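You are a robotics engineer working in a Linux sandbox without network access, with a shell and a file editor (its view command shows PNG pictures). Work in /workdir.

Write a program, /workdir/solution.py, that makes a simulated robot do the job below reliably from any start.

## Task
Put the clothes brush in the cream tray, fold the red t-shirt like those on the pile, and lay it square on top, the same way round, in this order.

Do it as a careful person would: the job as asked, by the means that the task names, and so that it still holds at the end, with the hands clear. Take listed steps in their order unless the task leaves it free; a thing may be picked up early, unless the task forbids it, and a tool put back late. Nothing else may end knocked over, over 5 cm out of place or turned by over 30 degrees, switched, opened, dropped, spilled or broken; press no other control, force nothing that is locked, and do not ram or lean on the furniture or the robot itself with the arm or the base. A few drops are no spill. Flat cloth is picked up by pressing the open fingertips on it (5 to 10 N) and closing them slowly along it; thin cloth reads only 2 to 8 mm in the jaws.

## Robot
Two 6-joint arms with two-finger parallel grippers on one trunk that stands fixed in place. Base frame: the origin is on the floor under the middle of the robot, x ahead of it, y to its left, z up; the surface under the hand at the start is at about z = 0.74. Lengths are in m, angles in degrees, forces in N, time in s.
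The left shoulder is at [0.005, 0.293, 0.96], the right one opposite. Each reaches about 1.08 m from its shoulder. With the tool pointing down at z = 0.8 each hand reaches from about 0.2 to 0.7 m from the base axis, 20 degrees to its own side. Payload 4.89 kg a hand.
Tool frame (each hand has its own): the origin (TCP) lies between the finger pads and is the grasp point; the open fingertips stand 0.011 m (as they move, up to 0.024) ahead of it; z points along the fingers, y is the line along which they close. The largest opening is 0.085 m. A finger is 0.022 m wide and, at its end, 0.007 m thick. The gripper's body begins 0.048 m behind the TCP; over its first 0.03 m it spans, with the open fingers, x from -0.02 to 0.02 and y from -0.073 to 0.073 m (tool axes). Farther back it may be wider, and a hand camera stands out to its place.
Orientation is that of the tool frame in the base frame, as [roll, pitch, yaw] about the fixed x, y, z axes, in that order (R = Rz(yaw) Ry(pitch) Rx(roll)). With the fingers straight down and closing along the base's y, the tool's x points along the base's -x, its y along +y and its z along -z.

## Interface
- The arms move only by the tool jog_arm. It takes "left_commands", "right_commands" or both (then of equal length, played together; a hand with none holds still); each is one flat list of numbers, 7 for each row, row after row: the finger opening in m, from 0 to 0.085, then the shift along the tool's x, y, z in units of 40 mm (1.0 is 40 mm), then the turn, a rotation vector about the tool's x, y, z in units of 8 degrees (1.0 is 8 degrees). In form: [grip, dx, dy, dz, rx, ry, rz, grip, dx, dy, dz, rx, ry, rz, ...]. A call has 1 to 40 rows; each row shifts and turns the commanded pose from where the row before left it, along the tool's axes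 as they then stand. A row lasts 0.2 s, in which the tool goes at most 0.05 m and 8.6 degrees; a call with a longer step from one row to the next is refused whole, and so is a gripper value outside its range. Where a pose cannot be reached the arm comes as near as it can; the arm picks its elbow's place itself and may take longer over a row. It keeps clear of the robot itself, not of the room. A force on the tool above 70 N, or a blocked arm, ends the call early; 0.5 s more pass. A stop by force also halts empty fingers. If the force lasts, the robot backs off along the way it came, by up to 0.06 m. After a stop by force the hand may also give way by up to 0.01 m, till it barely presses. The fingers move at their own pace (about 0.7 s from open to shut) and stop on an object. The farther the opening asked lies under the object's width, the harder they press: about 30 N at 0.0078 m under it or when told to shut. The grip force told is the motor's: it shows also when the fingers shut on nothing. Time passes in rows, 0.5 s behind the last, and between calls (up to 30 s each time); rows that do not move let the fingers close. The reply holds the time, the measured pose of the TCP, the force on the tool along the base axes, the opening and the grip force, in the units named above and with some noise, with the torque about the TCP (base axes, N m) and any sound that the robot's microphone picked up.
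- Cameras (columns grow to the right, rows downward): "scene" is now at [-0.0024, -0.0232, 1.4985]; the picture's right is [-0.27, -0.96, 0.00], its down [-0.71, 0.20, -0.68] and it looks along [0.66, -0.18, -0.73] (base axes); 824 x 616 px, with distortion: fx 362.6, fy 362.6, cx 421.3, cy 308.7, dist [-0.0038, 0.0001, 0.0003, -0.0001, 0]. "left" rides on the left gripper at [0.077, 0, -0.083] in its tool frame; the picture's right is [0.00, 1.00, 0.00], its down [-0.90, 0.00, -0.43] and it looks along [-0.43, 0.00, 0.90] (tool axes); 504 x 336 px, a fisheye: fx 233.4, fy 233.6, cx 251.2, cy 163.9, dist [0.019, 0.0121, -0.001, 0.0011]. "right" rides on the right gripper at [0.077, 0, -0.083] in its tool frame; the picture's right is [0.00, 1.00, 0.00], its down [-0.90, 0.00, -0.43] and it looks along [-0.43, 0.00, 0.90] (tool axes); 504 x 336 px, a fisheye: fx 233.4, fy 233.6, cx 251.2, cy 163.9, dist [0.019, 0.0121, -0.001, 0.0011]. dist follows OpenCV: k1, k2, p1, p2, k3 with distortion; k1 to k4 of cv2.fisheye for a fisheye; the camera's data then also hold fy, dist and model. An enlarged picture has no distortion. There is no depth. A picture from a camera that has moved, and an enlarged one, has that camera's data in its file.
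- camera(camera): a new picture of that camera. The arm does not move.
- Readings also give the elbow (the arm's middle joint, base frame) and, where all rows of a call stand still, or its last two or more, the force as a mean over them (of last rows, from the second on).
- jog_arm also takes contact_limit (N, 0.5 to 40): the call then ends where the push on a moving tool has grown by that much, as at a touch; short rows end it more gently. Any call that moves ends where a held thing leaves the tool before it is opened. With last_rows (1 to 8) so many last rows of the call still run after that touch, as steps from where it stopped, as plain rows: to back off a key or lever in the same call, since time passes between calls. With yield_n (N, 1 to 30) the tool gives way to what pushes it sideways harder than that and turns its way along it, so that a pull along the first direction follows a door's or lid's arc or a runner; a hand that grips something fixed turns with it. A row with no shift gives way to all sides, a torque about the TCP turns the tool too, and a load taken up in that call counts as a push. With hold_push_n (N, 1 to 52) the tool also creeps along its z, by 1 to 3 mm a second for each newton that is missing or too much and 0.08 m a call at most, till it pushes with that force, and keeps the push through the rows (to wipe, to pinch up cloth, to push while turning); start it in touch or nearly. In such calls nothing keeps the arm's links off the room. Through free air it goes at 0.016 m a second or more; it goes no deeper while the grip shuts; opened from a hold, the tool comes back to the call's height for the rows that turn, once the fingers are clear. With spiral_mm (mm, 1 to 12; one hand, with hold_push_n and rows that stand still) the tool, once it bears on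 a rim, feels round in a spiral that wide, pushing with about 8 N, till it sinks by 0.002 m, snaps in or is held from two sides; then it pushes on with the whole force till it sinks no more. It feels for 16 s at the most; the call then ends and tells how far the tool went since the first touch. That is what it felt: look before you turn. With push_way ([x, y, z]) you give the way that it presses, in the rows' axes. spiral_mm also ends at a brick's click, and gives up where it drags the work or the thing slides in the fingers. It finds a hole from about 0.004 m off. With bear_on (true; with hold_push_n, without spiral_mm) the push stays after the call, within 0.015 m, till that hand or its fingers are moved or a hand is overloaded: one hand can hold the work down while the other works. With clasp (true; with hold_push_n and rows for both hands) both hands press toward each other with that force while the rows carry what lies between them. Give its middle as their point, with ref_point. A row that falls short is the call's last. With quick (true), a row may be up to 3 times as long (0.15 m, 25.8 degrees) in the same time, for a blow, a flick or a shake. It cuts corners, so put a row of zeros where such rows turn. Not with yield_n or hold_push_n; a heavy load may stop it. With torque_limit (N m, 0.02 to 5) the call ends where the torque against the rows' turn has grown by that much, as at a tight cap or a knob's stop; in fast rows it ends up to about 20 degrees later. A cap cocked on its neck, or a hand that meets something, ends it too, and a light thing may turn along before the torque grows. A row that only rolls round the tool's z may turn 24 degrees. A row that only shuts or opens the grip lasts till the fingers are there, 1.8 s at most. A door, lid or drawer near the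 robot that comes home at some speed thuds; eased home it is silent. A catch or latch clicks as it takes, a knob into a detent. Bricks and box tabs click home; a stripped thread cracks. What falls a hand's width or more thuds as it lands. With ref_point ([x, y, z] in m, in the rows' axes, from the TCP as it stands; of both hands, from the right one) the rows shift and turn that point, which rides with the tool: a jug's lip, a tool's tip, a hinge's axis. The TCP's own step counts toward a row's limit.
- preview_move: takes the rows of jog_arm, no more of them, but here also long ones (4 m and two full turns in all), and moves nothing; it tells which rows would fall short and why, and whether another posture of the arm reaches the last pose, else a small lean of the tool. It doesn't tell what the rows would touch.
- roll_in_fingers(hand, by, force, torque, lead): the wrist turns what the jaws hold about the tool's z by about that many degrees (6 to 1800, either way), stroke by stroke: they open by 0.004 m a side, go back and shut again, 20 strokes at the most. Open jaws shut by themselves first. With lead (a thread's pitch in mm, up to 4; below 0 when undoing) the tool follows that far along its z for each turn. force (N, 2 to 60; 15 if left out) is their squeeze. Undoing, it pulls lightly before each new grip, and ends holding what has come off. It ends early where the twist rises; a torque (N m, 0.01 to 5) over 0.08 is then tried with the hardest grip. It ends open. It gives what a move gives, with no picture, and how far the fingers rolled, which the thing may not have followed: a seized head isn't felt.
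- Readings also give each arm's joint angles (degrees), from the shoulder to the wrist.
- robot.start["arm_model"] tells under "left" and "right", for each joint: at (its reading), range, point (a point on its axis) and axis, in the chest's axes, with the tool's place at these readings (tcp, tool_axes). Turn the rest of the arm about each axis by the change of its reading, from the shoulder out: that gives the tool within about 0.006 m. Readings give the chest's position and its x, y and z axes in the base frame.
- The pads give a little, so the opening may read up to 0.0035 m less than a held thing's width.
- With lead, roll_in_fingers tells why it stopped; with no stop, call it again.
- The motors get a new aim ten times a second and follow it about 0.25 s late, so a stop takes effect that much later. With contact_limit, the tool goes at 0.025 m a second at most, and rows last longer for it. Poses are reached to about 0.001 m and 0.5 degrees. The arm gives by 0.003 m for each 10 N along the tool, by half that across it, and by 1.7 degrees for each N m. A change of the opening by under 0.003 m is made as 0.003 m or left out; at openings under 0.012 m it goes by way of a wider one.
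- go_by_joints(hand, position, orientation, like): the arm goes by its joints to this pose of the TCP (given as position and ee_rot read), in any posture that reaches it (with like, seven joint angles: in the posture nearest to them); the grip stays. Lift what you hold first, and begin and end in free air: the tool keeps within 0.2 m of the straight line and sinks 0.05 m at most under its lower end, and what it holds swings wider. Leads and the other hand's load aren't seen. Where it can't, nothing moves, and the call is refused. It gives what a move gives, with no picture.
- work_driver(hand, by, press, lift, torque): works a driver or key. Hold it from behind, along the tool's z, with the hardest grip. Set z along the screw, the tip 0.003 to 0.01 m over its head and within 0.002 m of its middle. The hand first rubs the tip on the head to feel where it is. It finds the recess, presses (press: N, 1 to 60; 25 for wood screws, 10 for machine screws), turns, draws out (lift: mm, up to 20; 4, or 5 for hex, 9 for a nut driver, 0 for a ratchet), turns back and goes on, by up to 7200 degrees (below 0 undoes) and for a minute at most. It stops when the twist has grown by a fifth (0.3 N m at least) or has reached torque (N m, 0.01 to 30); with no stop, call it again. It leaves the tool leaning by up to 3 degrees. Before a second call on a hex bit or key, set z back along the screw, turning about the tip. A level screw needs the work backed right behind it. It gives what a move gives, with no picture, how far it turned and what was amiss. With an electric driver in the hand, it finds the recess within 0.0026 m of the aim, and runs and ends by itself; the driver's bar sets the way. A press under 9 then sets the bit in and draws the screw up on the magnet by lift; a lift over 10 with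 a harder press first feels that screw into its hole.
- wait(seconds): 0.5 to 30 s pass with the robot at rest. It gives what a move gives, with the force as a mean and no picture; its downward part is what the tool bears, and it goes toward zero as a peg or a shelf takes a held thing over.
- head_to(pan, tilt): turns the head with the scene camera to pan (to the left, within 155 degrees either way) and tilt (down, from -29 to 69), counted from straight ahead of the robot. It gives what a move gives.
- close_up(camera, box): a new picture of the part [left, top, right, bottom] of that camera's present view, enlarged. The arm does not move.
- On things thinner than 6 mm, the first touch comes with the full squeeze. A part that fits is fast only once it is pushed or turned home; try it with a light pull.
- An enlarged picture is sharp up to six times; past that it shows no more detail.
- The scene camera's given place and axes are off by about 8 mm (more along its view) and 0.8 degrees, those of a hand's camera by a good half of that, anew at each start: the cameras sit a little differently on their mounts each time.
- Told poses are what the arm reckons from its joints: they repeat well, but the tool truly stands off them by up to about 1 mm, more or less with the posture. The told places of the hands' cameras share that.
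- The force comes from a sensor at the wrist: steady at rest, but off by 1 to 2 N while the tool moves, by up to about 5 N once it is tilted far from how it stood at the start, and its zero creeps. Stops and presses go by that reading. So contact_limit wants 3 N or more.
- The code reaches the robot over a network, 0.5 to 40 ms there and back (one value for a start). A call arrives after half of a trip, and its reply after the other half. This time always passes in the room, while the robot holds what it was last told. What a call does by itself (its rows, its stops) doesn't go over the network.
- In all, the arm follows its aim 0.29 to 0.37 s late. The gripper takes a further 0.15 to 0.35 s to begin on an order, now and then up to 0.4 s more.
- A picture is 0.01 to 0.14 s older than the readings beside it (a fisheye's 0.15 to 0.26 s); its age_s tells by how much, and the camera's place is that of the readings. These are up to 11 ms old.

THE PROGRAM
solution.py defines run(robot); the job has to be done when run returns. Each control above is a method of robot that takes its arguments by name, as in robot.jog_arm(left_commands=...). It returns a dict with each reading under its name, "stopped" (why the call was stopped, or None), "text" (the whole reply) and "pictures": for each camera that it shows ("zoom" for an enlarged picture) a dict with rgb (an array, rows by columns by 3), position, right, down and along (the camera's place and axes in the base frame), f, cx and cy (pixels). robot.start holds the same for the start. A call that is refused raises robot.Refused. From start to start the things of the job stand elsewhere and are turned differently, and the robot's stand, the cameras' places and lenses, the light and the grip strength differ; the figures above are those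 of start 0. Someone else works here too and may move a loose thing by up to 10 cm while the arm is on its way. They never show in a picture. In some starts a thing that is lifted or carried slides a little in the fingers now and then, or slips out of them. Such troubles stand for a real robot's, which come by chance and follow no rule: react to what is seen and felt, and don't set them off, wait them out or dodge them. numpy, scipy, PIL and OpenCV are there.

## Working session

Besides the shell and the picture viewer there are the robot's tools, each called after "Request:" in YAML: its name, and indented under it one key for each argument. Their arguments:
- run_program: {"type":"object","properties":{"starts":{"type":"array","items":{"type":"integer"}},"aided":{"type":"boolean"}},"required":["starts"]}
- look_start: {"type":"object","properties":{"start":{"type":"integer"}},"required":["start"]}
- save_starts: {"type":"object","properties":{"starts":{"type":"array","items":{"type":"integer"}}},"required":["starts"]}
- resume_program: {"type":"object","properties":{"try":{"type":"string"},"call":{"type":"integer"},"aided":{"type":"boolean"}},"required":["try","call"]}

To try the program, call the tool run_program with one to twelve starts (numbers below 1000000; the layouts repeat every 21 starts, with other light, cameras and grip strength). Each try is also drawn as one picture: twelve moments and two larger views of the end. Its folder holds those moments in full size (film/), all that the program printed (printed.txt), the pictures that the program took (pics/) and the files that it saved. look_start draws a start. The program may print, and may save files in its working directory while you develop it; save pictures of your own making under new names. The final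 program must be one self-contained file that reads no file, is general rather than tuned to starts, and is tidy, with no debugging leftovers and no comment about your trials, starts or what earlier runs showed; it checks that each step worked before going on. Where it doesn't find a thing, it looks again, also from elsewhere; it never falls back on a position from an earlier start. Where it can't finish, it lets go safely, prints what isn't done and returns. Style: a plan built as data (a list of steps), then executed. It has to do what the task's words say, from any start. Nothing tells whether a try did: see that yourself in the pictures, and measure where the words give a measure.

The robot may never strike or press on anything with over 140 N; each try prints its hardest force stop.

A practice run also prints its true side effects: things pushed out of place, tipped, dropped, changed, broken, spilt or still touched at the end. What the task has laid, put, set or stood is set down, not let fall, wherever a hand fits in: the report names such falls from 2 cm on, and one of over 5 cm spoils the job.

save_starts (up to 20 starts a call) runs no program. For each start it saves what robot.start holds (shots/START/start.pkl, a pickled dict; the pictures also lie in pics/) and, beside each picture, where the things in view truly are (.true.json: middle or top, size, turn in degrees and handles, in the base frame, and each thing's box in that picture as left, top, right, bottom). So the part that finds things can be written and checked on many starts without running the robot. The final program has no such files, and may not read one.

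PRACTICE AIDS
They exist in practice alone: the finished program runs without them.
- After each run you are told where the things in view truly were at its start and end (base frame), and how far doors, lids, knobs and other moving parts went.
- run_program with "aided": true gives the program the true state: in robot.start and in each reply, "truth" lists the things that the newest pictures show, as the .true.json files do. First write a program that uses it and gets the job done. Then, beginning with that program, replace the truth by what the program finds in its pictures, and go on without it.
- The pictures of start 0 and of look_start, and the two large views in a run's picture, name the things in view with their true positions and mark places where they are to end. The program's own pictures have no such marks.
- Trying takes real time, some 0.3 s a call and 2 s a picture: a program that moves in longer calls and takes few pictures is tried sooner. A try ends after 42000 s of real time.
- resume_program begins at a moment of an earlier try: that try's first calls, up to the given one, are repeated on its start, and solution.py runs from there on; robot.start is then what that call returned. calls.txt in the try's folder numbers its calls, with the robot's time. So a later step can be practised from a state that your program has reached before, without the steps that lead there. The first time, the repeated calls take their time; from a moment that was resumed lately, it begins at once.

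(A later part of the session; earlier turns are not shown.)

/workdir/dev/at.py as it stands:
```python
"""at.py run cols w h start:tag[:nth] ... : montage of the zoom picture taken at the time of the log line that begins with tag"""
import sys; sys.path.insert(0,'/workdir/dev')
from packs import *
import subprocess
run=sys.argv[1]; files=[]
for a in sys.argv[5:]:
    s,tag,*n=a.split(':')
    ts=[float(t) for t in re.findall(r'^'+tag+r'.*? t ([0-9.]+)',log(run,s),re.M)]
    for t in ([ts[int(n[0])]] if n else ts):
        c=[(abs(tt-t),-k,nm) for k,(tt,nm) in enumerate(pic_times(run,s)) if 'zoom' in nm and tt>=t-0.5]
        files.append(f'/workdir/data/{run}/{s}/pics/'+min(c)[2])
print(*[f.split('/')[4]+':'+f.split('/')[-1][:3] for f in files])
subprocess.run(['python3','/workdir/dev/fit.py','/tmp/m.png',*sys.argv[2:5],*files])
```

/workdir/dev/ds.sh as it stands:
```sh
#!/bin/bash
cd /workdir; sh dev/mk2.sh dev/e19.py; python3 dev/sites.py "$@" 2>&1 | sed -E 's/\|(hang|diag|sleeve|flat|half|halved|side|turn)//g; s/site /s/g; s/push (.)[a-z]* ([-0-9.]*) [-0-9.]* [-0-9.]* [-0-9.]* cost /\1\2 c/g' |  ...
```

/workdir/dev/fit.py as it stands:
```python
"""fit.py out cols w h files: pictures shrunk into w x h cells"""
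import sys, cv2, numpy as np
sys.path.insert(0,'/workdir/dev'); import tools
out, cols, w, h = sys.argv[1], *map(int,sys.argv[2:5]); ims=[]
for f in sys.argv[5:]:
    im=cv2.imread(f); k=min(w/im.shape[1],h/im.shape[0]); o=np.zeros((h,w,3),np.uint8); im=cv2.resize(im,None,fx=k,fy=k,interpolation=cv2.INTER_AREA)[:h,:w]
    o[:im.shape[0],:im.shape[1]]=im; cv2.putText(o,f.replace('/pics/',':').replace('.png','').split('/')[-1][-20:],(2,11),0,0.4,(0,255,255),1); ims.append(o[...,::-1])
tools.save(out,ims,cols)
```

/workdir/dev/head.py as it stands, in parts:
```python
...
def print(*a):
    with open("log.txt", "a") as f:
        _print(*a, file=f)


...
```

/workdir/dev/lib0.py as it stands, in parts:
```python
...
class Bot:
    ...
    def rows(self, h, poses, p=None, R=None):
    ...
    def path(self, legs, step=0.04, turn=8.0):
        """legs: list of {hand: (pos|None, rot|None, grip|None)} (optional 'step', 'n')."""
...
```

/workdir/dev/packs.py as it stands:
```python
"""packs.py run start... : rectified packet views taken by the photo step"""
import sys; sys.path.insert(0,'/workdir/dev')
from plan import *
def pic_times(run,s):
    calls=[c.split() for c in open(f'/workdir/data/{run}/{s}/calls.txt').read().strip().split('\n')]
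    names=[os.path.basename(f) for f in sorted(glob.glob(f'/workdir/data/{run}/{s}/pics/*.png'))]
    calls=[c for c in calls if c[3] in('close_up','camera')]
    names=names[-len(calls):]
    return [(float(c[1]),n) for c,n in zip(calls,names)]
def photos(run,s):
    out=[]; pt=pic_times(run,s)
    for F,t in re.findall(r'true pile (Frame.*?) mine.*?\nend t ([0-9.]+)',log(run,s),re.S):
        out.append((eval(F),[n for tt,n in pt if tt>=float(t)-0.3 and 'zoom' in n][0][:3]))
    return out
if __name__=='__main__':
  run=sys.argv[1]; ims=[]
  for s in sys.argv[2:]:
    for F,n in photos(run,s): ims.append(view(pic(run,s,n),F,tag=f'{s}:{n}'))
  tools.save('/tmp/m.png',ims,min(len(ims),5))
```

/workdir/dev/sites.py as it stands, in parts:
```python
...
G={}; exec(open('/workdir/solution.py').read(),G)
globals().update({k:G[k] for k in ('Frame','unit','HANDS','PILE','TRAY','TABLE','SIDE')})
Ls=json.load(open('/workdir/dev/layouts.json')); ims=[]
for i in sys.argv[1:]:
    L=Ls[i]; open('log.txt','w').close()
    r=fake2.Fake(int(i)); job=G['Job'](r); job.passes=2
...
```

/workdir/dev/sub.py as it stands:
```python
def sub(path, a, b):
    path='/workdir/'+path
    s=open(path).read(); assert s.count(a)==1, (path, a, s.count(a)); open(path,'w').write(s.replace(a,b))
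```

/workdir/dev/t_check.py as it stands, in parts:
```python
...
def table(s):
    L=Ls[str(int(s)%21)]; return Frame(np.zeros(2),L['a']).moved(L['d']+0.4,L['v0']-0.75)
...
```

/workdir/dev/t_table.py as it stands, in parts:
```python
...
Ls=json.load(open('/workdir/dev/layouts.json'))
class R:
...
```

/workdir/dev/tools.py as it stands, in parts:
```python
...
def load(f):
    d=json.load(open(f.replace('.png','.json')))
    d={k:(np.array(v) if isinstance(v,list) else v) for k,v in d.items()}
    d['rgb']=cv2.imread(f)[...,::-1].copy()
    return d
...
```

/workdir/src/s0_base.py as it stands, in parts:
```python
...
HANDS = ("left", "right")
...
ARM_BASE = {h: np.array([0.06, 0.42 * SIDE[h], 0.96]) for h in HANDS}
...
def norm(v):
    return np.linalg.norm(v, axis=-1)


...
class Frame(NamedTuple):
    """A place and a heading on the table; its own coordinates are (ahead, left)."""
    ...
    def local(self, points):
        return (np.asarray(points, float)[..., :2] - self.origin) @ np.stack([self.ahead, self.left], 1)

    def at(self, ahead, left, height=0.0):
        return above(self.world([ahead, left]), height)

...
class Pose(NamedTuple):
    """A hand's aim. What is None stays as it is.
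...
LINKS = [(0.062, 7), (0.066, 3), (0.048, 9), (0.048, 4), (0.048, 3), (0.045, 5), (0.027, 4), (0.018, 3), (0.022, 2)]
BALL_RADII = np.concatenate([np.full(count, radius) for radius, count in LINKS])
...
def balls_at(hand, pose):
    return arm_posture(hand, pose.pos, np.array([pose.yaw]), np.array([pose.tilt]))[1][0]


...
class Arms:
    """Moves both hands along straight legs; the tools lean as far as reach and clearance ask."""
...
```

```bash
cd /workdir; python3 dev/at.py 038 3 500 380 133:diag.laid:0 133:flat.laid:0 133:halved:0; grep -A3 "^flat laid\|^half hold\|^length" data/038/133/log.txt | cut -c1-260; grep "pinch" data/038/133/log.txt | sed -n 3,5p
```

```text
133:105 133:119 133:136
flat laid t 183.7 real 2772 | l [0.719, 0.04, 1.022] y-30 t[-0.0, 0.0] F[0.0, 0.6, 0.0] o0.04 g0.1 | r [0.42, -0.419, 1.137] y-0 t[0.0, -0.0] F[-0.6, 0.5, -0.3] o0.0405 g0.0
     truth [[0.503, -0.355, 0.741], [0.509, -0.797, 0.753], [0.892, -0.744, 0.761], [0.813, -0.369, 0.759], [0.794, -0.509, 0.746]] 0.64 0.8 
   squared Frame(origin=array([ 0.461, -0.553]), yaw=6.983566332254561) edge [ 0.006  0.002 -0.001 -0.002 -0.002 -0.002  0.     0.005  0.013  0.024] sides [[0.196, 0.20800000000000002, 0.224, 0.232, 0.233, 0.229], [0.243, 0.23700000000000002, 0.229, 0.225, 0.2
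print 0 0
--
half hold w 0.477 T 6.0 t 203.9 real 3248 | l [0.87, -0.092, 1.165] y-66 t[44.0, -27.0] F[2.4, -3.9, -5.2] o0.0035 g22.8 | r [1.055, -0.531, 1.159] y-66 t[64.0, 16.0] F[-2.8, 6.8, -0.5] o0.0032 g22.4
     truth [[0.89, -0.143, 0.859], [1.075, -0.544, 0.857], [1.118, -0.538, 0.924], [0.94, -0.143, 1.112], [0.992, -0.219, 0.977]] 0.13 1.16 
== check_halved 211.5
   squared Frame(origin=array([ 0.571, -0.51 ]), yaw=24.96615994547041) edge [ 0.005  0.003  0.    -0.001 -0.003 -0.002 -0.001  0.     0.001  0.006] sides [[0.242, 0.243, 0.251], [0.245, 0.243, 0.23600000000000002]]
--
length 0.315 [ 0.021  0.011  0.002 -0.016 -0.005 -0.002  0.    -0.002 -0.006 -0.017
  0.001  0.011  0.02 ]
halved t 215.6 real 3427 | l [0.648, 0.081, 1.02] y-30 t[0.0, -0.0] F[0.0, -0.3, 0.1] o0.0305 g0.1 | r [0.293, -1.058, 1.02] y-70 t[-0.0, 0.0] F[-0.9, -0.4, -0.1] o0.0305 g0.0
     truth [[0.298, 0.211, 0.011], [0.3, -0.244, 0.002], [0.261, -0.269, 0.016], [0.088, 0.18, 0.045], [0.217, 0.094, 0.006]] 0.43 0.793 [[0.298, 0.211], [0.024, 0.235], [0.011, -0.243], [0.301, -0.257]]
pinch {'left': (0, 40, 'z -0.0005', 6.4, 0.0067, 9.4), 'right': (-3, 0, 'z -0.0005', 6.6, 0.0035, 23.1)} 163.8
pinch {'left': (-83, 30, 'z 0.0009', 8.2, 0.004, 23.4), 'right': (-83, 0, 'z -0.0022', 8.1, 0.0035, 22.9)} 197.5
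pinch {'right': (66, 0, 'z 0.0000', 9.4, 0.0065, 12.8)} 240.3
```

View /tmp/m.png

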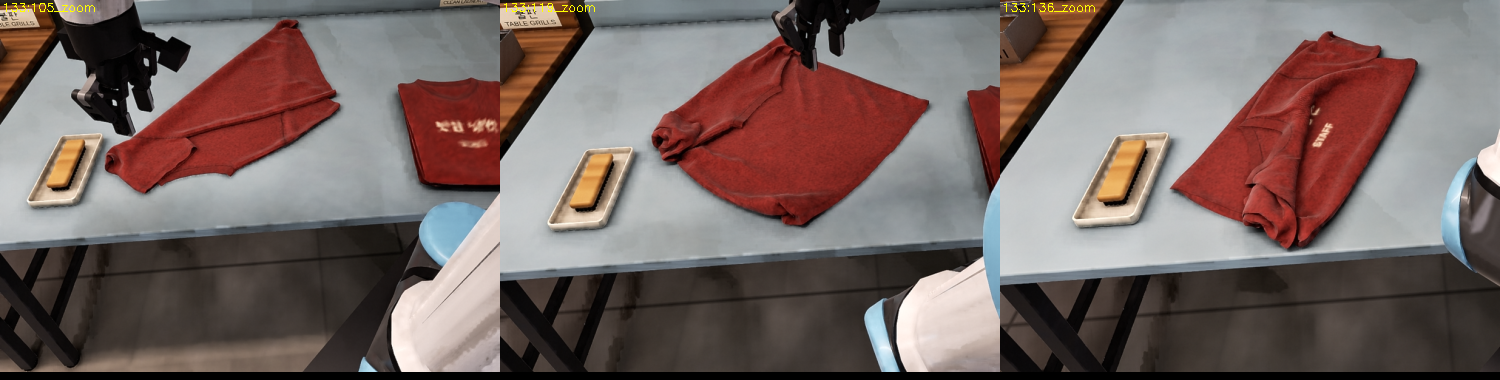

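```bash
cd /workdir && cat > dev/t7.py <<'F'
import sys; sys.path.insert(0,'/workdir/dev')
from t_table import *
arms=Arms(R(7)); table=Frame(np.array([0.665,-0.68]),-41.5); arms.holding=set(HANDS)
uv=lambda p:(table.local(p)+[0.4,0]).round(3)
print(uv(ARM_BASE['left']),uv(ARM_BASE['right']),uv(np.array(Ls['7']['tray'])),uv(np.array(Ls['7']['pile'])),Ls['7'])
for l,tl,r,tr in [((0.289,-0.362,1.385),(8,-56),(0.423,-0.858,1.384),(16,-56)),((0.299,-0.365,1.375),(-18,-52),(0.422,-0.864,1.378),(16,-38)),((0.296,-0.361,1.371),(-27,-59),(0.415,-0.86,1.378),(14,-36)),((0.294,-0.4,1.382),(8,-56),(0.405,-0.825,1.388),(8,-39)),((0.314,-0.359,1.273),(9,-30),(0.393,-0.933,1.28),(0,0))]:
    P={'left':Pose(np.array(l),15.,np.array(tl,float)),'right':Pose(np.array(r),15.,np.array(tr,float))}
    A,B=(balls_at(h,P[h]) for h in HANDS); D=norm(A[:,None]-B)-BALL_RADII[:,None]-BALL_RADII; i,j=np.unravel_index(D.argmin(),D.shape)
    print('%.3f'%D.min(),i,j,'hand',uv(np.array(l)),'elbow',uv(B[7]),uv(B[9]),B[7,2].round(2),'upper0',uv(B[0]))
print(np.cumsum([c for r,c in LINKS]))
F
python3 dev/t7.py; python3 - <<'F'
import pickle,numpy as np
s=pickle.load(open('/workdir/shots/7/start.pkl','rb')); m=s['arm_model']['right']
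print({k:(v if k!='joints' else [(j['at'],j['range'],j['point']) for j in v]) for k,v in m.items()})
F
```

```text
[-0.782  0.423] [-0.225 -0.206] [0.168 0.512] [ 0.217 -0.342] {'a': -41.5, 'd': 0.5488941583861868, 'pile': [0.30129468889208577, -0.814939219643078], 'pile_yaw': -44.5, 'tray': [0.831, -0.143, 0.751], 'v0': 0.6735365919944506}
0.000 39 7 hand [-0.092 -0.011] elbow [-0.256 -0.04 ] [-0.302 -0.193] 1.38 upper0 [-0.186 -0.074]
0.028 39 7 hand [-0.083 -0.007] elbow [-0.217 -0.048] [-0.276 -0.197] 1.38 upper0 [-0.174 -0.078]
0.034 39 7 hand [-0.088 -0.006] elbow [-0.215 -0.049] [-0.274 -0.197] 1.38 upper0 [-0.174 -0.078]
0.010 39 7 hand [-0.063 -0.036] elbow [-0.246 -0.043] [-0.293 -0.196] 1.38 upper0 [-0.186 -0.074]
0.059 31 7 hand [-0.076  0.008] elbow [-0.032 -0.14 ] [-0.108 -0.281] 1.36 upper0 [-0.16  -0.084]
[ 7 10 19 23 26 31 35 38 40]
{'at': [-88.54, 3.45, 0.0, 100.58, 103.94, 89.96, -88.47], 'range': [[-170.0, 170.0], [-95.0, 112.0], [0.0, 0.0], [2.0, 164.0], [-66.0, 273.0], [-170.0, 170.0], [-175.0, 175.0]], 'point': [[0.06, -0.42, 0.0], [0.198, -0.4165, 0.0], [0.198, -0.4165, 0.0], [0.0677, -0.4454, 0.4242], [0.0774, -0.8256, 0.3292], [0.2043, -0.8223, 0.3292], [0.2069, -0.9221, 0.229]], 'axis': [[0.0, 0.0, 1.0], [0.9997, 0.0255, 0.0], [0.0, 0.0, 0.0], [0.9997, 0.0255, 0.0], [-0.9997, -0.0255, 0.0], [-0.0255, 0.9997, 0.0017], [0.0007, 0.0017, -1.0]], 'slides': [False, False, False, False, False, False, False], 'tcp': [0.207, -0.9219, 0.087], 'tool_axes': [[-1.0, 0.0011, -0.0007], [0.0011, 1.0, 0.0017], [0.0007, 0.0017, -1.0]]}
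```

```bash
cd /workdir && sh dev/ds.sh $(seq 0 19) > /tmp/before.txt; for i in $(seq 0 19); do grep site /tmp/log$i.txt | tail -3 | sed -E 's/.*array\(\[ *([^]]*)\]\), yaw=(.*)\)/\1,\2/' | tr '\n' '|'; echo; done > /tmp/sites_before.txt; python3 - <<'F'
import sys; sys.path.insert(0,'/workdir/dev')
from sub import sub
sub('dev/sites.py',"Ls=json.load",'''_play=G['Arms'].play
def play(self,hands,rows,*a,**k):
    c=[G['clearance'](r) for r in rows]; j=int(np.argmin(c))
    if c[j]<0.024: G['print']('-- gap%.0f@%d/%d'%(1000*c[j],j,len(c)),[(rows[j][h].pos.round(2).tolist(),round(float(rows[j][h].yaw)),rows[j][h].tilt.round().tolist()) for h in HANDS])
    return _play(self,hands,rows,*a,**k)
G['Arms'].play=play
_lo=G['lay_out']
def lo(job,hold,site,length):
    lay=hold.lay
    def lay2(frame,way,*a):
        e=[site.local(p.pos).round(2).tolist() for p in hold.at(frame,*way[-1]).values()]; G['print']('-- e%.2f,%.2f'%(e[0][0],(e[0][1]+e[1][1])/2)); lay(frame,way,*a)
    hold.lay=lay2; return _lo(job,hold,site,length)
G['lay_out']=lo
Ls=json.load''')
sub('dev/sites.py',"L=Ls[i];","L=Ls[str(int(i)%21)];")
F
sed -i 's/cut -c1-200/cut -c1-260/' dev/ds.sh; sh dev/ds.sh $(seq 0 19) 217
```

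```text
0 t 205 s0|s11|s30|e0.46,0.00|s27|e0.56,0.00|s62|r0.400 c33|ov0.06,0.03|r-0.400 c4 {}
1 t 197 s11|s7|s107|e0.46,0.00|s50|e0.50,0.00|s100|r0.100 c23|ov-0.22,-0.23|l-0.100 c3 {}
2 t 183 s5|s0|s24|e0.46,0.00|s14|e0.58,0.00|s40|ov-0.38,-0.30 {}
3 t 206 r-0.168 c4|s0|s6|s21|e0.46,0.00|s22|e0.58,0.00|s42|r0.288 c19|ov-0.11,-0.10|r-0.120 c4 {}
4 t 202 s8|s9|s45|e0.46,0.00|s43|e0.52,0.00|s55|r0.280 c36|ov-0.10,-0.08|r-0.280 c4 {}
5 t 184 s6|s0|s23|e0.46,0.00|s13|e0.58,0.00|s44|ov-0.40,-0.30 {}
6 t 204 r-0.151 c4|s12|s15|s42|e0.46,0.00|s141|e0.48,0.00|s122|r0.211 c24|ov-0.19,-0.16|l-0.060 c3 {}
7 t 217 r-0.068 c2|s10|s206|s117|e0.46,0.00|s474|e0.46,0.00|gap-22@6/32|!!{'arms': 1}|s310|r0.358 c19|ov-0.17,0.18|r-0.290 c4 {}
8 t 205 r-0.079 c4|s1|s2|s17|e0.46,0.00|s23|e0.57,0.00|s36|r0.199 c14|ov-0.19,-0.19|l-0.120 c3 {}
9 t 197 s5|s3|s18|e0.46,0.00|s30|e0.57,0.00|s37|r0.130 c33|ov-0.32,-0.20|r-0.130 c4 {}
10 t 205 r-0.096 c8|s7|s7|s22|e0.46,0.00|s42|e0.53,0.00|s53|r0.236 c29|ov-0.17,-0.11|r-0.140 c15 {}
11 t 210 r-0.079 c3|s15|s9|s93|e0.46,0.00|s141|e0.48,0.00|s145|r0.329 c103|gap11@2/16|ov0.04,-0.06|r-0.250 c4 {}
12 t 202 r-0.209 c4|s6|s0|s48|e0.46,0.00|s22|e0.56,0.00|s90|r0.209 c58|gap22@18/25|gap20@5/11|ov-0.08,-0.22 {}
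13 t 206 r-0.124 c4|s2|s6|s18|e0.46,0.00|s32|e0.57,0.00|s42|r0.234 c27|ov-0.24,-0.14|r-0.110 c4 {}
14 t 200 r-0.199 c4|s0|s1|s17|e0.46,0.00|s3|e0.58,0.00|s29|r0.199 c13|ov-0.30,-0.21 {}
15 t 205 r-0.101 c4|s1|s0|s19|e0.46,0.00|s17|e0.58,0.00|s36|r0.201 c24|ov-0.18,-0.20|l-0.100 c3 {}
16 t 209 r-0.140 c4|s4|s7|s23|e0.46,0.00|s34|e0.54,0.00|s50|r0.320 c26|ov-0.07,-0.06|r-0.180 c4 {}
17 t 202 l-0.130 c4|gap21@1/11|s15|s4|s47|e0.46,0.00|s83|e0.51,0.00|s150|r0.130 c28|ov-0.21,-0.18 {}
18 t 198 s7|s8|s61|e0.46,0.00|s46|e0.52,0.00|s78|r0.170 c34|ov-0.14,-0.22|l-0.170 c3 {}
19 t 208 l-0.064 c4|s0|s0|s17|e0.46,0.00|s4|e0.58,0.00|s27|r0.134 c18|ov-0.25,-0.24|l-0.070 c3 {}
217 t 217 r-0.068 c2|s9|s149|s120|e0.46,0.00|s426|e0.48,0.00|s132|gap18@2/5|r0.318 c13|gap-0@21/22|!!{'arms': 1}|gap17@0/22|ov-0.15,0.20|r-0.250 c6 {}
```

```bash
cd /workdir && wc -l src/*.py && ls dev | head -100
```

```text
  401 src/s0_base.py
  129 src/s1_cloth.py
  182 src/s2_camera.py
  158 src/s3_find.py
  122 src/s4_shirt.py
  345 src/s5_job.py
  311 src/s6_fold.py
   62 src/s7_plan.py
 1710 total
at.py
br.sh
cmp.sh
crop.py
ds.sh
e1.py
e10.py
e11.py
e12.py
e13.py
e14.py
e15.py
e16.py
e17.py
e18.py
e19.py
e2.py
e20.py
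e21.py
e22.py
e23.py
e24.py
e25.py
e26.py
e3.py
e4.py
e5.py
e6.py
e7.py
e8.py
e9.py
ends.py
fake.py
fake2.py
final.sh
fit.py
fl.sh
hangs.py
head.py
keep.sh
lay.py
layouts.json
layouts.py
lg.sh
lib0.py
lib1.py
lib2.py
lib3.py
lib4.py
lib5.py
mk.sh
mk2.sh
mont.py
packs.py
plan.py
res.sh
restore.py
scan7.py
sites.py
sub.py
t7.py
t_all.py
t_check.py
t_chk.py
t_feat.py
t_feat2.py
t_find.py
t_find2.py
t_print.py
t_set.py
t_skew.py
t_table.py
t_top.py
t_track.py
t_tray.py
t_way.py
tools.py
v.py
x.sh
```

```bash
cd /workdir && cat src/s6_fold.py
```

```text
# ---------------------------------------------------------------- the shirt

HALF_LINE = 0.322
SIDE_LINE = 0.15
SIDE_SPOT = 0.218
PRINT_ON_FOLD = -0.02

# The hands' way, as (ahead, height, lean), for laying the halved shirt down toward the robot.
HALVING_WAY = [(0.46, 0.43, 0), (0.28, 0.28, 10), (0.12, 0.14, 25), (0.02, 0.035, 38)]

# Their way across the pile: out, drawing the shirt's lower side flat over the pile's edge, and back in an arc
# that lays the body on it while the upper side trails under.
WAY_OUT = [(0.38, 0.55, 0), (0.27, 0.41, -10), (-0.02, 0.385, -20), (-0.19, 0.345, -30)]
WAY_BACK = [(-0.12, 0.335, -30), (-0.03, 0.3, -30), (0.05, 0.22, -35), (0.09, 0.12, -45), (0.152, 0.075, -50)]


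def laying_way(length):
    """The hands' way, as (ahead, height) from where the cloth's end is to lie, for laying it out away from the robot."""
    return [(-0.1, length + 0.04), (0.1, length - 0.06), (0.27, length - 0.22), (length, 0.04)]


def both_hands(width, way):
    return [(h, ahead, SIDE[h] * width / 2, height) for h in HANDS for ahead, height, *_ in way]


def free_hands(job):
    """After a setback: one hand keeps the shirt if it has it, and what else is held is let go."""
    arms = job.arms
    keeping = [h for h in HANDS if h in arms.holding and has_cloth(arms, h)][:1]
    let_go(arms, [h for h in HANDS if h not in keeping], 0.06)
    for hand in HANDS:
        if not arms.move({hand: arms.aim[hand].shifted(0.03 * UP * (hand not in keeping)).raised_to(0.25)}):
            arms.unwind(hand)


def set_down(job):
    """Lower the shirt, if a hand holds it, onto the free part of the table."""
    arms = job.arms
    for hand in list(arms.holding):
        site = job.best_site(0.15 * unit(np.arange(0, 360, 45)), [(h, 0, 0, 0.7) for h in HANDS], 0, 0)
        high = Pose(site.at(0, 0, 0.75), bearing(hand, site.origin), UPRIGHT)
        arms.move({hand: arms.aim[hand].raised_to(0.5)}, {hand: high}, {hand: high._replace(pos=site.at(0, 0, 0.06))})
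        let_go(arms, [hand], 0.06)
        job.pile_top, job.chest = BARE_PILE


def make_room(job):
    """Push the pile away from the tray if the shirt would not fit between them."""
    if job.pile_home is None:
        job.see_pile()
        job.pile_home = job.pile
    set_down(job)
    pile, tray = (job.table.local(corners)[:, 1] for corners in (job.pile_home.box(PILE), job.tray.box(TRAY)))
    gap, spare = tray.min() - pile.max(), pile.min() + TABLE[1] / 2 - 0.12
    way = min(0.72 - gap, spare) if gap < 0.67 else 0
    far_out = norm(job.pile_home.world([0, -PILE[1] / 2 - way]) - ARM_BASE["right"][:2]) > 0.88
    slide_pile(job, job.pile_home.moved(-0.3 * way * far_out, -way), 0.03, 0.05)


def take_up(job):
    """Get hold of the shirt: on the pile, by the top of its heap, or by its edge if it lies spread out."""
    arms, eye = job.arms, job.eyes.wide.position
    if job.pile_top > PILE[2]:
        job.pile_top, job.chest = BARE_PILE
        job.pinch({"right": (job.pile.world([-0.04, -0.1]), job.pile.yaw)}, thickness=PILE[2] + 0.005)
        return
    for height in (0.11, 0.07, None):
        shirt = job.see_shirt()
        middle = shirt.points.mean(0)
        if height is None or shirt.area > 0.1:
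            break
        middle += (eye[:2] - middle) * 0.028 / (eye[2] - TABLE_Z)
        grab = Pose(above(middle, height), bearing("right", middle), UPRIGHT, 0.06)
        arms.go({"right": grab.raised_to(0.22)}, {"right": grab}, {"right": Pose(grip=0.0), "exact": True})
        arms.move({"right": arms.aim["right"].raised_to(0.3)})
        print("grab", height, "area %.3f" % shirt.area, arms.opening("right"), arms.reply["time"])  # DEV
        if has_cloth(arms, "right"):
            arms.holding.add("right")
            return
    hand, place = job.handle or ("right", middle - 0.3 * job.table.left)
    job.handle = None
    job.pinch({hand: inside_edge(job.view_shirt(Frame(middle, job.table.yaw), (0.8, 0.9))[1], place, 0.03)})


def watching_options(job, hand, xy):
    """Poses from which this hand's camera looks level at the space over a place, and past the pile."""
    turn, distance, lean = (a.ravel() for a in np.meshgrid(np.arange(20.0, 151, 10), [0.28, 0.36], [60.0, 70]))
    yaw = job.table.yaw - SIDE[hand] * turn
    before_pile = np.maximum(35 - abs(wrap(yaw - angle_of(job.pile.origin - xy))), 0)
    return Options(above(xy - distance[:, None] * unit(yaw), 0.22), yaw, lean[:, None] * unit(yaw), 0.2 * turn + 3 * before_pile - 100 * distance - 0.3 * lean)


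def measure_hang(job, hand):
    """How far the shirt hangs down from this hand: roughly as the head sees it, then as the other hand does."""
    arms, other, pile = job.arms, OTHER[hand], block(job.pile, PILE, 0.018)
    top = arms.aim[hand]
    rough = hang_length(job.eyes.look(), top.pos, pile) or 0.5
    top = top._replace(pos=above(top.pos, min(rough + 0.15, 0.85)))
    watch = arms.choose({other: watching_options(job, other, top.pos[:2])}, {hand: top, other: Pose(grip=0.085)})
    print("rough %.3f" % rough, "effort %.0f" % arms.effort(other, watch[other]), watch)  # DEV
    if arms.effort(other, watch[other]) > 150 or not arms.move({other: arms.aim[other].raised_to(0.22)}, {hand: top, **watch}):
        return min(rough, 0.78)
    return min(hang_length(job.eyes.from_hand(other), arms.aim[hand].pos, pile) or rough, 0.81)


def catch_lowest_end(job, hand):
    """Let the shirt hang from this hand, trail its lowest end on the table and pinch that with the other."""
    arms, other = job.arms, OTHER[hand]
    site = job.best_site([(-0.07, 0.1), (0.26, 0.1), (0.26, -0.1), (-0.07, -0.1)],
                         [(hand, 0, 0, 0.76), (hand, 0.31, 0, 0.58), (other, 0, 0, 0)], job.table.yaw + SIDE[hand] * 60, 40)

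    def over(ahead, height):
        place = site.at(ahead, 0, height)
        return Pose(place - shortfall(hand, place), bearing(hand, site.origin), UPRIGHT)

    carry(arms, {hand: arms.aim[hand].towards(over(-0.06, 0.85), 0.3).raised_to(0.5)}, {hand: over(-0.06, 0.85)})
    shake(arms, bearing(hand, site.origin) + 90)
    length = measure_hang(job, hand)
    carry(arms, {hand: over(-0.06, length + 0.04)}, {hand: over(0.31, max(length - 0.17, 0.15)), "step": 0.04})
    tell(job, "hang %.3f" % length)  # DEV
    shirt = job.view_shirt(site.moved(0.03, 0), (0.36, 0.4), [other])[1]
    job.pinch({other: find_tip(shirt, site.world([0.4, 0]), site.local(shirt.points)[:, 0] < 0.17)})
    return length


def hand_over(arms, hand):
    """This hand lets go, once the other has lifted its end."""
    giver, taker = arms.aim[hand], arms.aim[OTHER[hand]]
    apart = np.append(unit(angle_of(taker.pos - giver.pos)), 0)
    carry(arms, {hand: Pose(above(giver.pos, 0.4), tilt=UPRIGHT), OTHER[hand]: Pose(above(giver.pos + 0.33 * apart, 0.42), tilt=UPRIGHT)})
    let_go(arms, [hand], 0.07)


def lay_out(job, hold, site, length):
    """Lay the hanging cloth on the site, as far out as the hands reach, and let go. Gives the line at which it ends."""
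    way = laying_way(length)
    end = length
    while max(norm(site.at(end, SIDE[h] * hold.width / 2, 0.04) - ARM_BASE[h]) for h in HANDS) > 1.04 and end > 0.3:
        end -= 0.01
    floor = PILE[2] * any(frame.beyond(pose.pos, size) < 0.03 for size, frame in job.arms.things.items() for pose in hold.at(site, end, 0).values())
    hold.lay(site, way[:-1] + [(end, floor + min(0.05 + 0.5 * (length - end), 0.1)), (end, floor + 0.04)], 0.045, 0.04)
    return site.moved(end, 0)


def open_out(job):
    """Pass the shirt from hand to hand by its lowest end till they hold opposite corners, and lay it out so."""
    arms = job.arms
    if not arms.holding:
        take_up(job)
    (hand,) = arms.holding
    for long_enough, single_end in ((np.inf, 0.0), (0.722, 0.006), (0.722, 0.006), (0.0, np.inf)):
        length = catch_lowest_end(job, hand)
        if length > long_enough and arms.opening(OTHER[hand]) < single_end:
            break
        hand_over(arms, hand)
        hand = OTHER[hand]
    site = job.best_site([(0.46, 0.39), (0.2, 0.33), (0, 0.15), (0, -0.15), (0.2, -0.28), (0.46, -0.39)],
                         both_hands(0.74, laying_way(0.46)[::3]), 0, 60)
    hold = Hold(arms)
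    hold.straighten_hands()
    hold.width = min(length - 0.1, 0.6)
    carry(arms, hold.at(site, -0.05, 0.54))
    hold.tauten(0.85, 3)
    hold.width -= 0.07
    carry(arms, hold.at(site, 0.01, 0.64))
    shake(arms, site.yaw)
    carry(arms, hold.at(site, -0.05, 0.54))
    hold.tauten(0.85, 3)
    width = hold.width = hold.width - 0.012
    tell(job, "diag hold")  # DEV
    line = lay_out(job, hold, site, 0.46)
    shirt = job.view_shirt(site.moved(0.24, 0), (0.66, 0.95))[1]
    tell(job, "diag laid")  # DEV
    doubled = match_doubled(shirt, line, width)
    job.handle = doubled.hem_hand, line.world([0, 0.5 * SIDE[doubled.hem_hand]])
    job.sleeves = find_sleeves(shirt, line, width, doubled)
    print("sleeves", job.sleeves)  # DEV


def lay_flat(job):
    """Hang the shirt by its sleeves and lay it flat, face up and with the hem toward the robot."""
    arms, length = job.arms, SLEEVE_SPOTS[0, 0] - 0.01
    site = job.best_site(np.clip(SHIRT, [0, -0.31], [0.56, 0.31]),
                         both_hands(0.5, [laying_way(length)[1], (0.49, 0.05)]) + both_hands(2 * SIDE_SPOT, [(HALF_LINE + 0.1, 0)]), 0, 60)
    job.pinch(job.sleeves, thickness=0.0015)
    hold = Hold(arms)
    lift = hold.at(hold.frame, 0, 0.2)
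    hold.straighten_hands()
    hold.width = min(hold.width, 0.46)
    carry(arms, lift, hold.at(site, 0.1, 0.55), hold.at(site, -0.1, length + 0.07))
    hold.tauten(0.75, 3)
    tell(job, "sleeve hold")  # DEV
    lay_out(job, hold, site, length)
    job.handle = "right", site.world([0.34, -0.3])
    shirt = job.view_shirt(site.moved(0.3, 0), (0.8, 0.8))[1]
    tell(job, "flat laid")  # DEV
    stations = np.linspace(0.05, HALF_LINE, 6)
    job.shirt, sides = square_up(shirt, site, stations)
    # A sleeve may lie beside the body, so each side is followed up from the hem.
    job.half_widths = {h: min(side[-1], np.polyval(siegelslopes(side, stations), HALF_LINE) + 0.005) for h, side in zip(HANDS, sides)}
    if not 0.42 < sum(job.half_widths.values()) < 0.52:
        raise Setback("the shirt does not lie flat")


def folding_place(job):
    """The nearest place for the pile at which both hands reach across it."""
    def cost(pile):
        reach = max(norm(pile.at(-0.02 - 0.135 * SIDE[h], left, height) - ARM_BASE[h]) for h in HANDS for left, height, _ in WAY_OUT[1:] + WAY_BACK)
        overhang = job.table.beyond(pile.box(PILE), TABLE).max()
        return abs(job.pile_home.local(pile.origin)) @ [0.2, 1] + 5 * max(reach - 1.06, 0) + 3 * max(overhang, 0)

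    return min((job.pile_home.moved(slant * way, way) for way in np.arange(0, 0.55, 0.01) for slant in (0, -0.1, -0.22)), key=cost)


def fold_in_half(job):
    """Lift the shirt by both sides at half its length, and lay it down with the chest on top."""
    arms, flat = job.arms, job.shirt
    site = job.best_site([(0, 0.24), (0.12, 0.3), (0.3, 0.3), (0.37, 0.08), (0.37, -0.08), (0.3, -0.29), (0.12, -0.29), (0, -0.24)],
                         both_hands(2 * SIDE_SPOT, HALVING_WAY[::3]) + [("left", 0.03, 0.143, 0), ("right", 0.33, 0.143, 0)],
                         job.table.yaw / 2, 20 + abs(job.table.yaw) // 5 * 5, folding_place(job))
    job.pinch({h: (flat.world([HALF_LINE, SIDE[h] * (job.half_widths[h] - 0.022)]), flat.yaw - 90 * SIDE[h]) for h in HANDS}, thickness=0.0007, firmness=3)
    hold = Hold(arms)
    hold.width += 0.025
    carry(arms, hold.at(hold.frame, 0, 0.15), hold.at(site, *HALVING_WAY[0]), step=0.04)
    hold.tauten(hold.width + 0.05, 5)
    tell(job, "half hold w %.3f T %.1f" % (hold.width, hold.tension()))  # DEV
    hold.lay(site, HALVING_WAY[1:], 0.028, 0.03)
    job.shirt, job.handle = site, ("right", site.world([0.06, -0.3]))


def check_halved(job):
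    """Measure the halved shirt: its middle line by the print, and its length from the fold to the collar."""
    picture, shirt = job.view_shirt(job.shirt.moved(0.18, 0), (0.55, 0.75))
    frame = square_up(shirt, job.shirt, [0.025, 0.04, 0.055])[0]
    letters = frame.local(find_letters(picture, shirt))
    print("print", len(letters), len(letters) and np.percentile(letters, [1, 50, 99], axis=0).T.tolist())  # DEV
    if len(letters) < 100:
        # Taken up by its other side, the shirt comes to lie the other way up.
        job.handle = "right", frame.world([0.06, 0.3])
        raise Setback("the shirt's print is not on top")
    job.shirt = frame = frame.moved(0, np.percentile(letters[:, 1], [2, 98]).mean())
    across = np.linspace(-0.15, 0.15, 13)
    lengths = shirt.extent(frame.world([(0, s) for s in across]), frame.ahead) + np.interp(abs(across), [0, 0.05, 0.075, 0.1, 0.15], [0.019, 0.013, 0.002, 0.02, 0.04])
    job.length = np.median(lengths)
    outline = frame.local(shirt.patch.xy[abs(shirt.depths) < 0.0012])
    job.left_outline = outline[outline[:, 1] > 0.12]
    print("length %.3f" % job.length, lengths - job.length), tell(job, "halved", frame)  # DEV
    if abs(job.length - PILE[0]) > 0.022 or np.ptp(lengths) > 0.04:
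        raise Setback("the halved shirt is askew, or not as long as those on the pile")


def draw_pile_near(job):
    slide_pile(job, folding_place(job), 0.05, 0.012)


def fold_onto_pile(job):
    """Lift the halved shirt along its left fold line, and lay it on the pile so that both sides come to lie under it."""
    arms, length = job.arms, job.length
    # The pile may have shoved the shirt along, so its left side is found again first.
    shirt = follow(job.view_shirt(job.shirt.moved(0.18, 0.2), (0.5, 0.55))[1], job.shirt, job.left_outline)
    job.pinch({"left": (shirt.world([0.025, SIDE_LINE]), shirt.yaw),
               "right": (shirt.world([min(length - 0.065, 0.65 - length), SIDE_LINE]), shirt.yaw + 180)}, thickness=0.0035, firmness=3)
    hold = Hold(arms)
    site = job.pile.moved(shirt.local(hold.frame.origin)[0] - length / 2 + 0.008, 0, 90)
    carry(arms, hold.at(hold.frame, 0, 0.1))
    hold.tauten(hold.width + 0.03, 5)
    out = [hold.at(site.moved(0, -0.014), *stop) for stop in WAY_OUT]
    carry(arms, hold.at(hold.frame, -0.09, 0.3), hold.at(hold.frame, -0.1, 0.48), out[0], step=0.04)
    tell(job, "side hold w %.3f T %.1f" % (hold.width, hold.tension()), job.pile)  # DEV
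    carry(arms, *out[1:], step=0.035)
    tell(job, "turn", job.pile)  # DEV
    job.pile_top, job.chest = PILE[2] + 0.022, None
    hold.lay(site, WAY_BACK, 0.03, 0.025)


def pat_down(job):
    """Press the folded shirt's corners lightly, so that they lie flat."""
    arms, pile = job.arms, job.pile
    job.eyes.step_aside(block(pile, PILE), HANDS)
    for xy in pile.world([(-0.155, -0.11), (-0.155, 0.11), (0.1, 0.11), (0.1, -0.11)]):
        pose = arms.choose({"right": pinch_options("right", xy, pile.yaw, 3)}, arms.aim)["right"]
        high, low, pressed = (touching(pose, xy, PILE[2] + height, 0.03) for height in (0.1, 0.05, 0.0))
        arms.go({"right": high}, {"right": low, "exact": True})
        arms.move({"right": pressed, "exact": True}, step=0.005, contact_limit=3)
        arms.move({"right": high, "exact": True}, step=0.03)


def check_fold(job):
    """The print has to show square in the middle of the pile, the top has to be smooth, and no cloth may hang beside it."""
    pile, top = job.pile, job.pile_top
    picture = job.eyes.clear_view(block(pile, PILE, 0.1))
    chest = pile.moved(PRINT_ON_FOLD, 0)
    lettering = find_print(picture, chest, top)
    if lettering is None:
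        raise Setback("the shirt's print does not show on top")
    job.chest = Frame(pile.local(lettering.origin), lettering.yaw - pile.yaw)
    shirt = Silhouette(picture, pile.origin, height=top, half=0.35)
    beside = picture.red & ~picture.cover([block(pile, (*PILE[:2], top), 0.027)])
    overhang = (shirt.mask & (picture.sample(beside, above(shirt.patch.xy, top)) > 0.5)).sum() * shirt.patch.cell ** 2
    print("check", pile.local(lettering.origin), "turn %.1f overhang %.5f pleats %.6f" % (lettering.yaw - pile.yaw, overhang, pleated_area(picture, Frame(lettering.origin, pile.yaw), top)))  # DEV
    if overhang > 0.0005 or abs(chest.local(lettering.origin)).max() > 0.025 or abs(lettering.yaw - pile.yaw) > 18:
        raise Setback("the shirt does not lie square on the pile")
    if pleated_area(picture, Frame(lettering.origin, pile.yaw), top) > 0.00015:
        raise Setback("the folded shirt is not smooth")


def push_pile_back(job):
    if job.pile_home is not None:
        slide_pile(job, job.pile_home, 0.018, 0.018)
```

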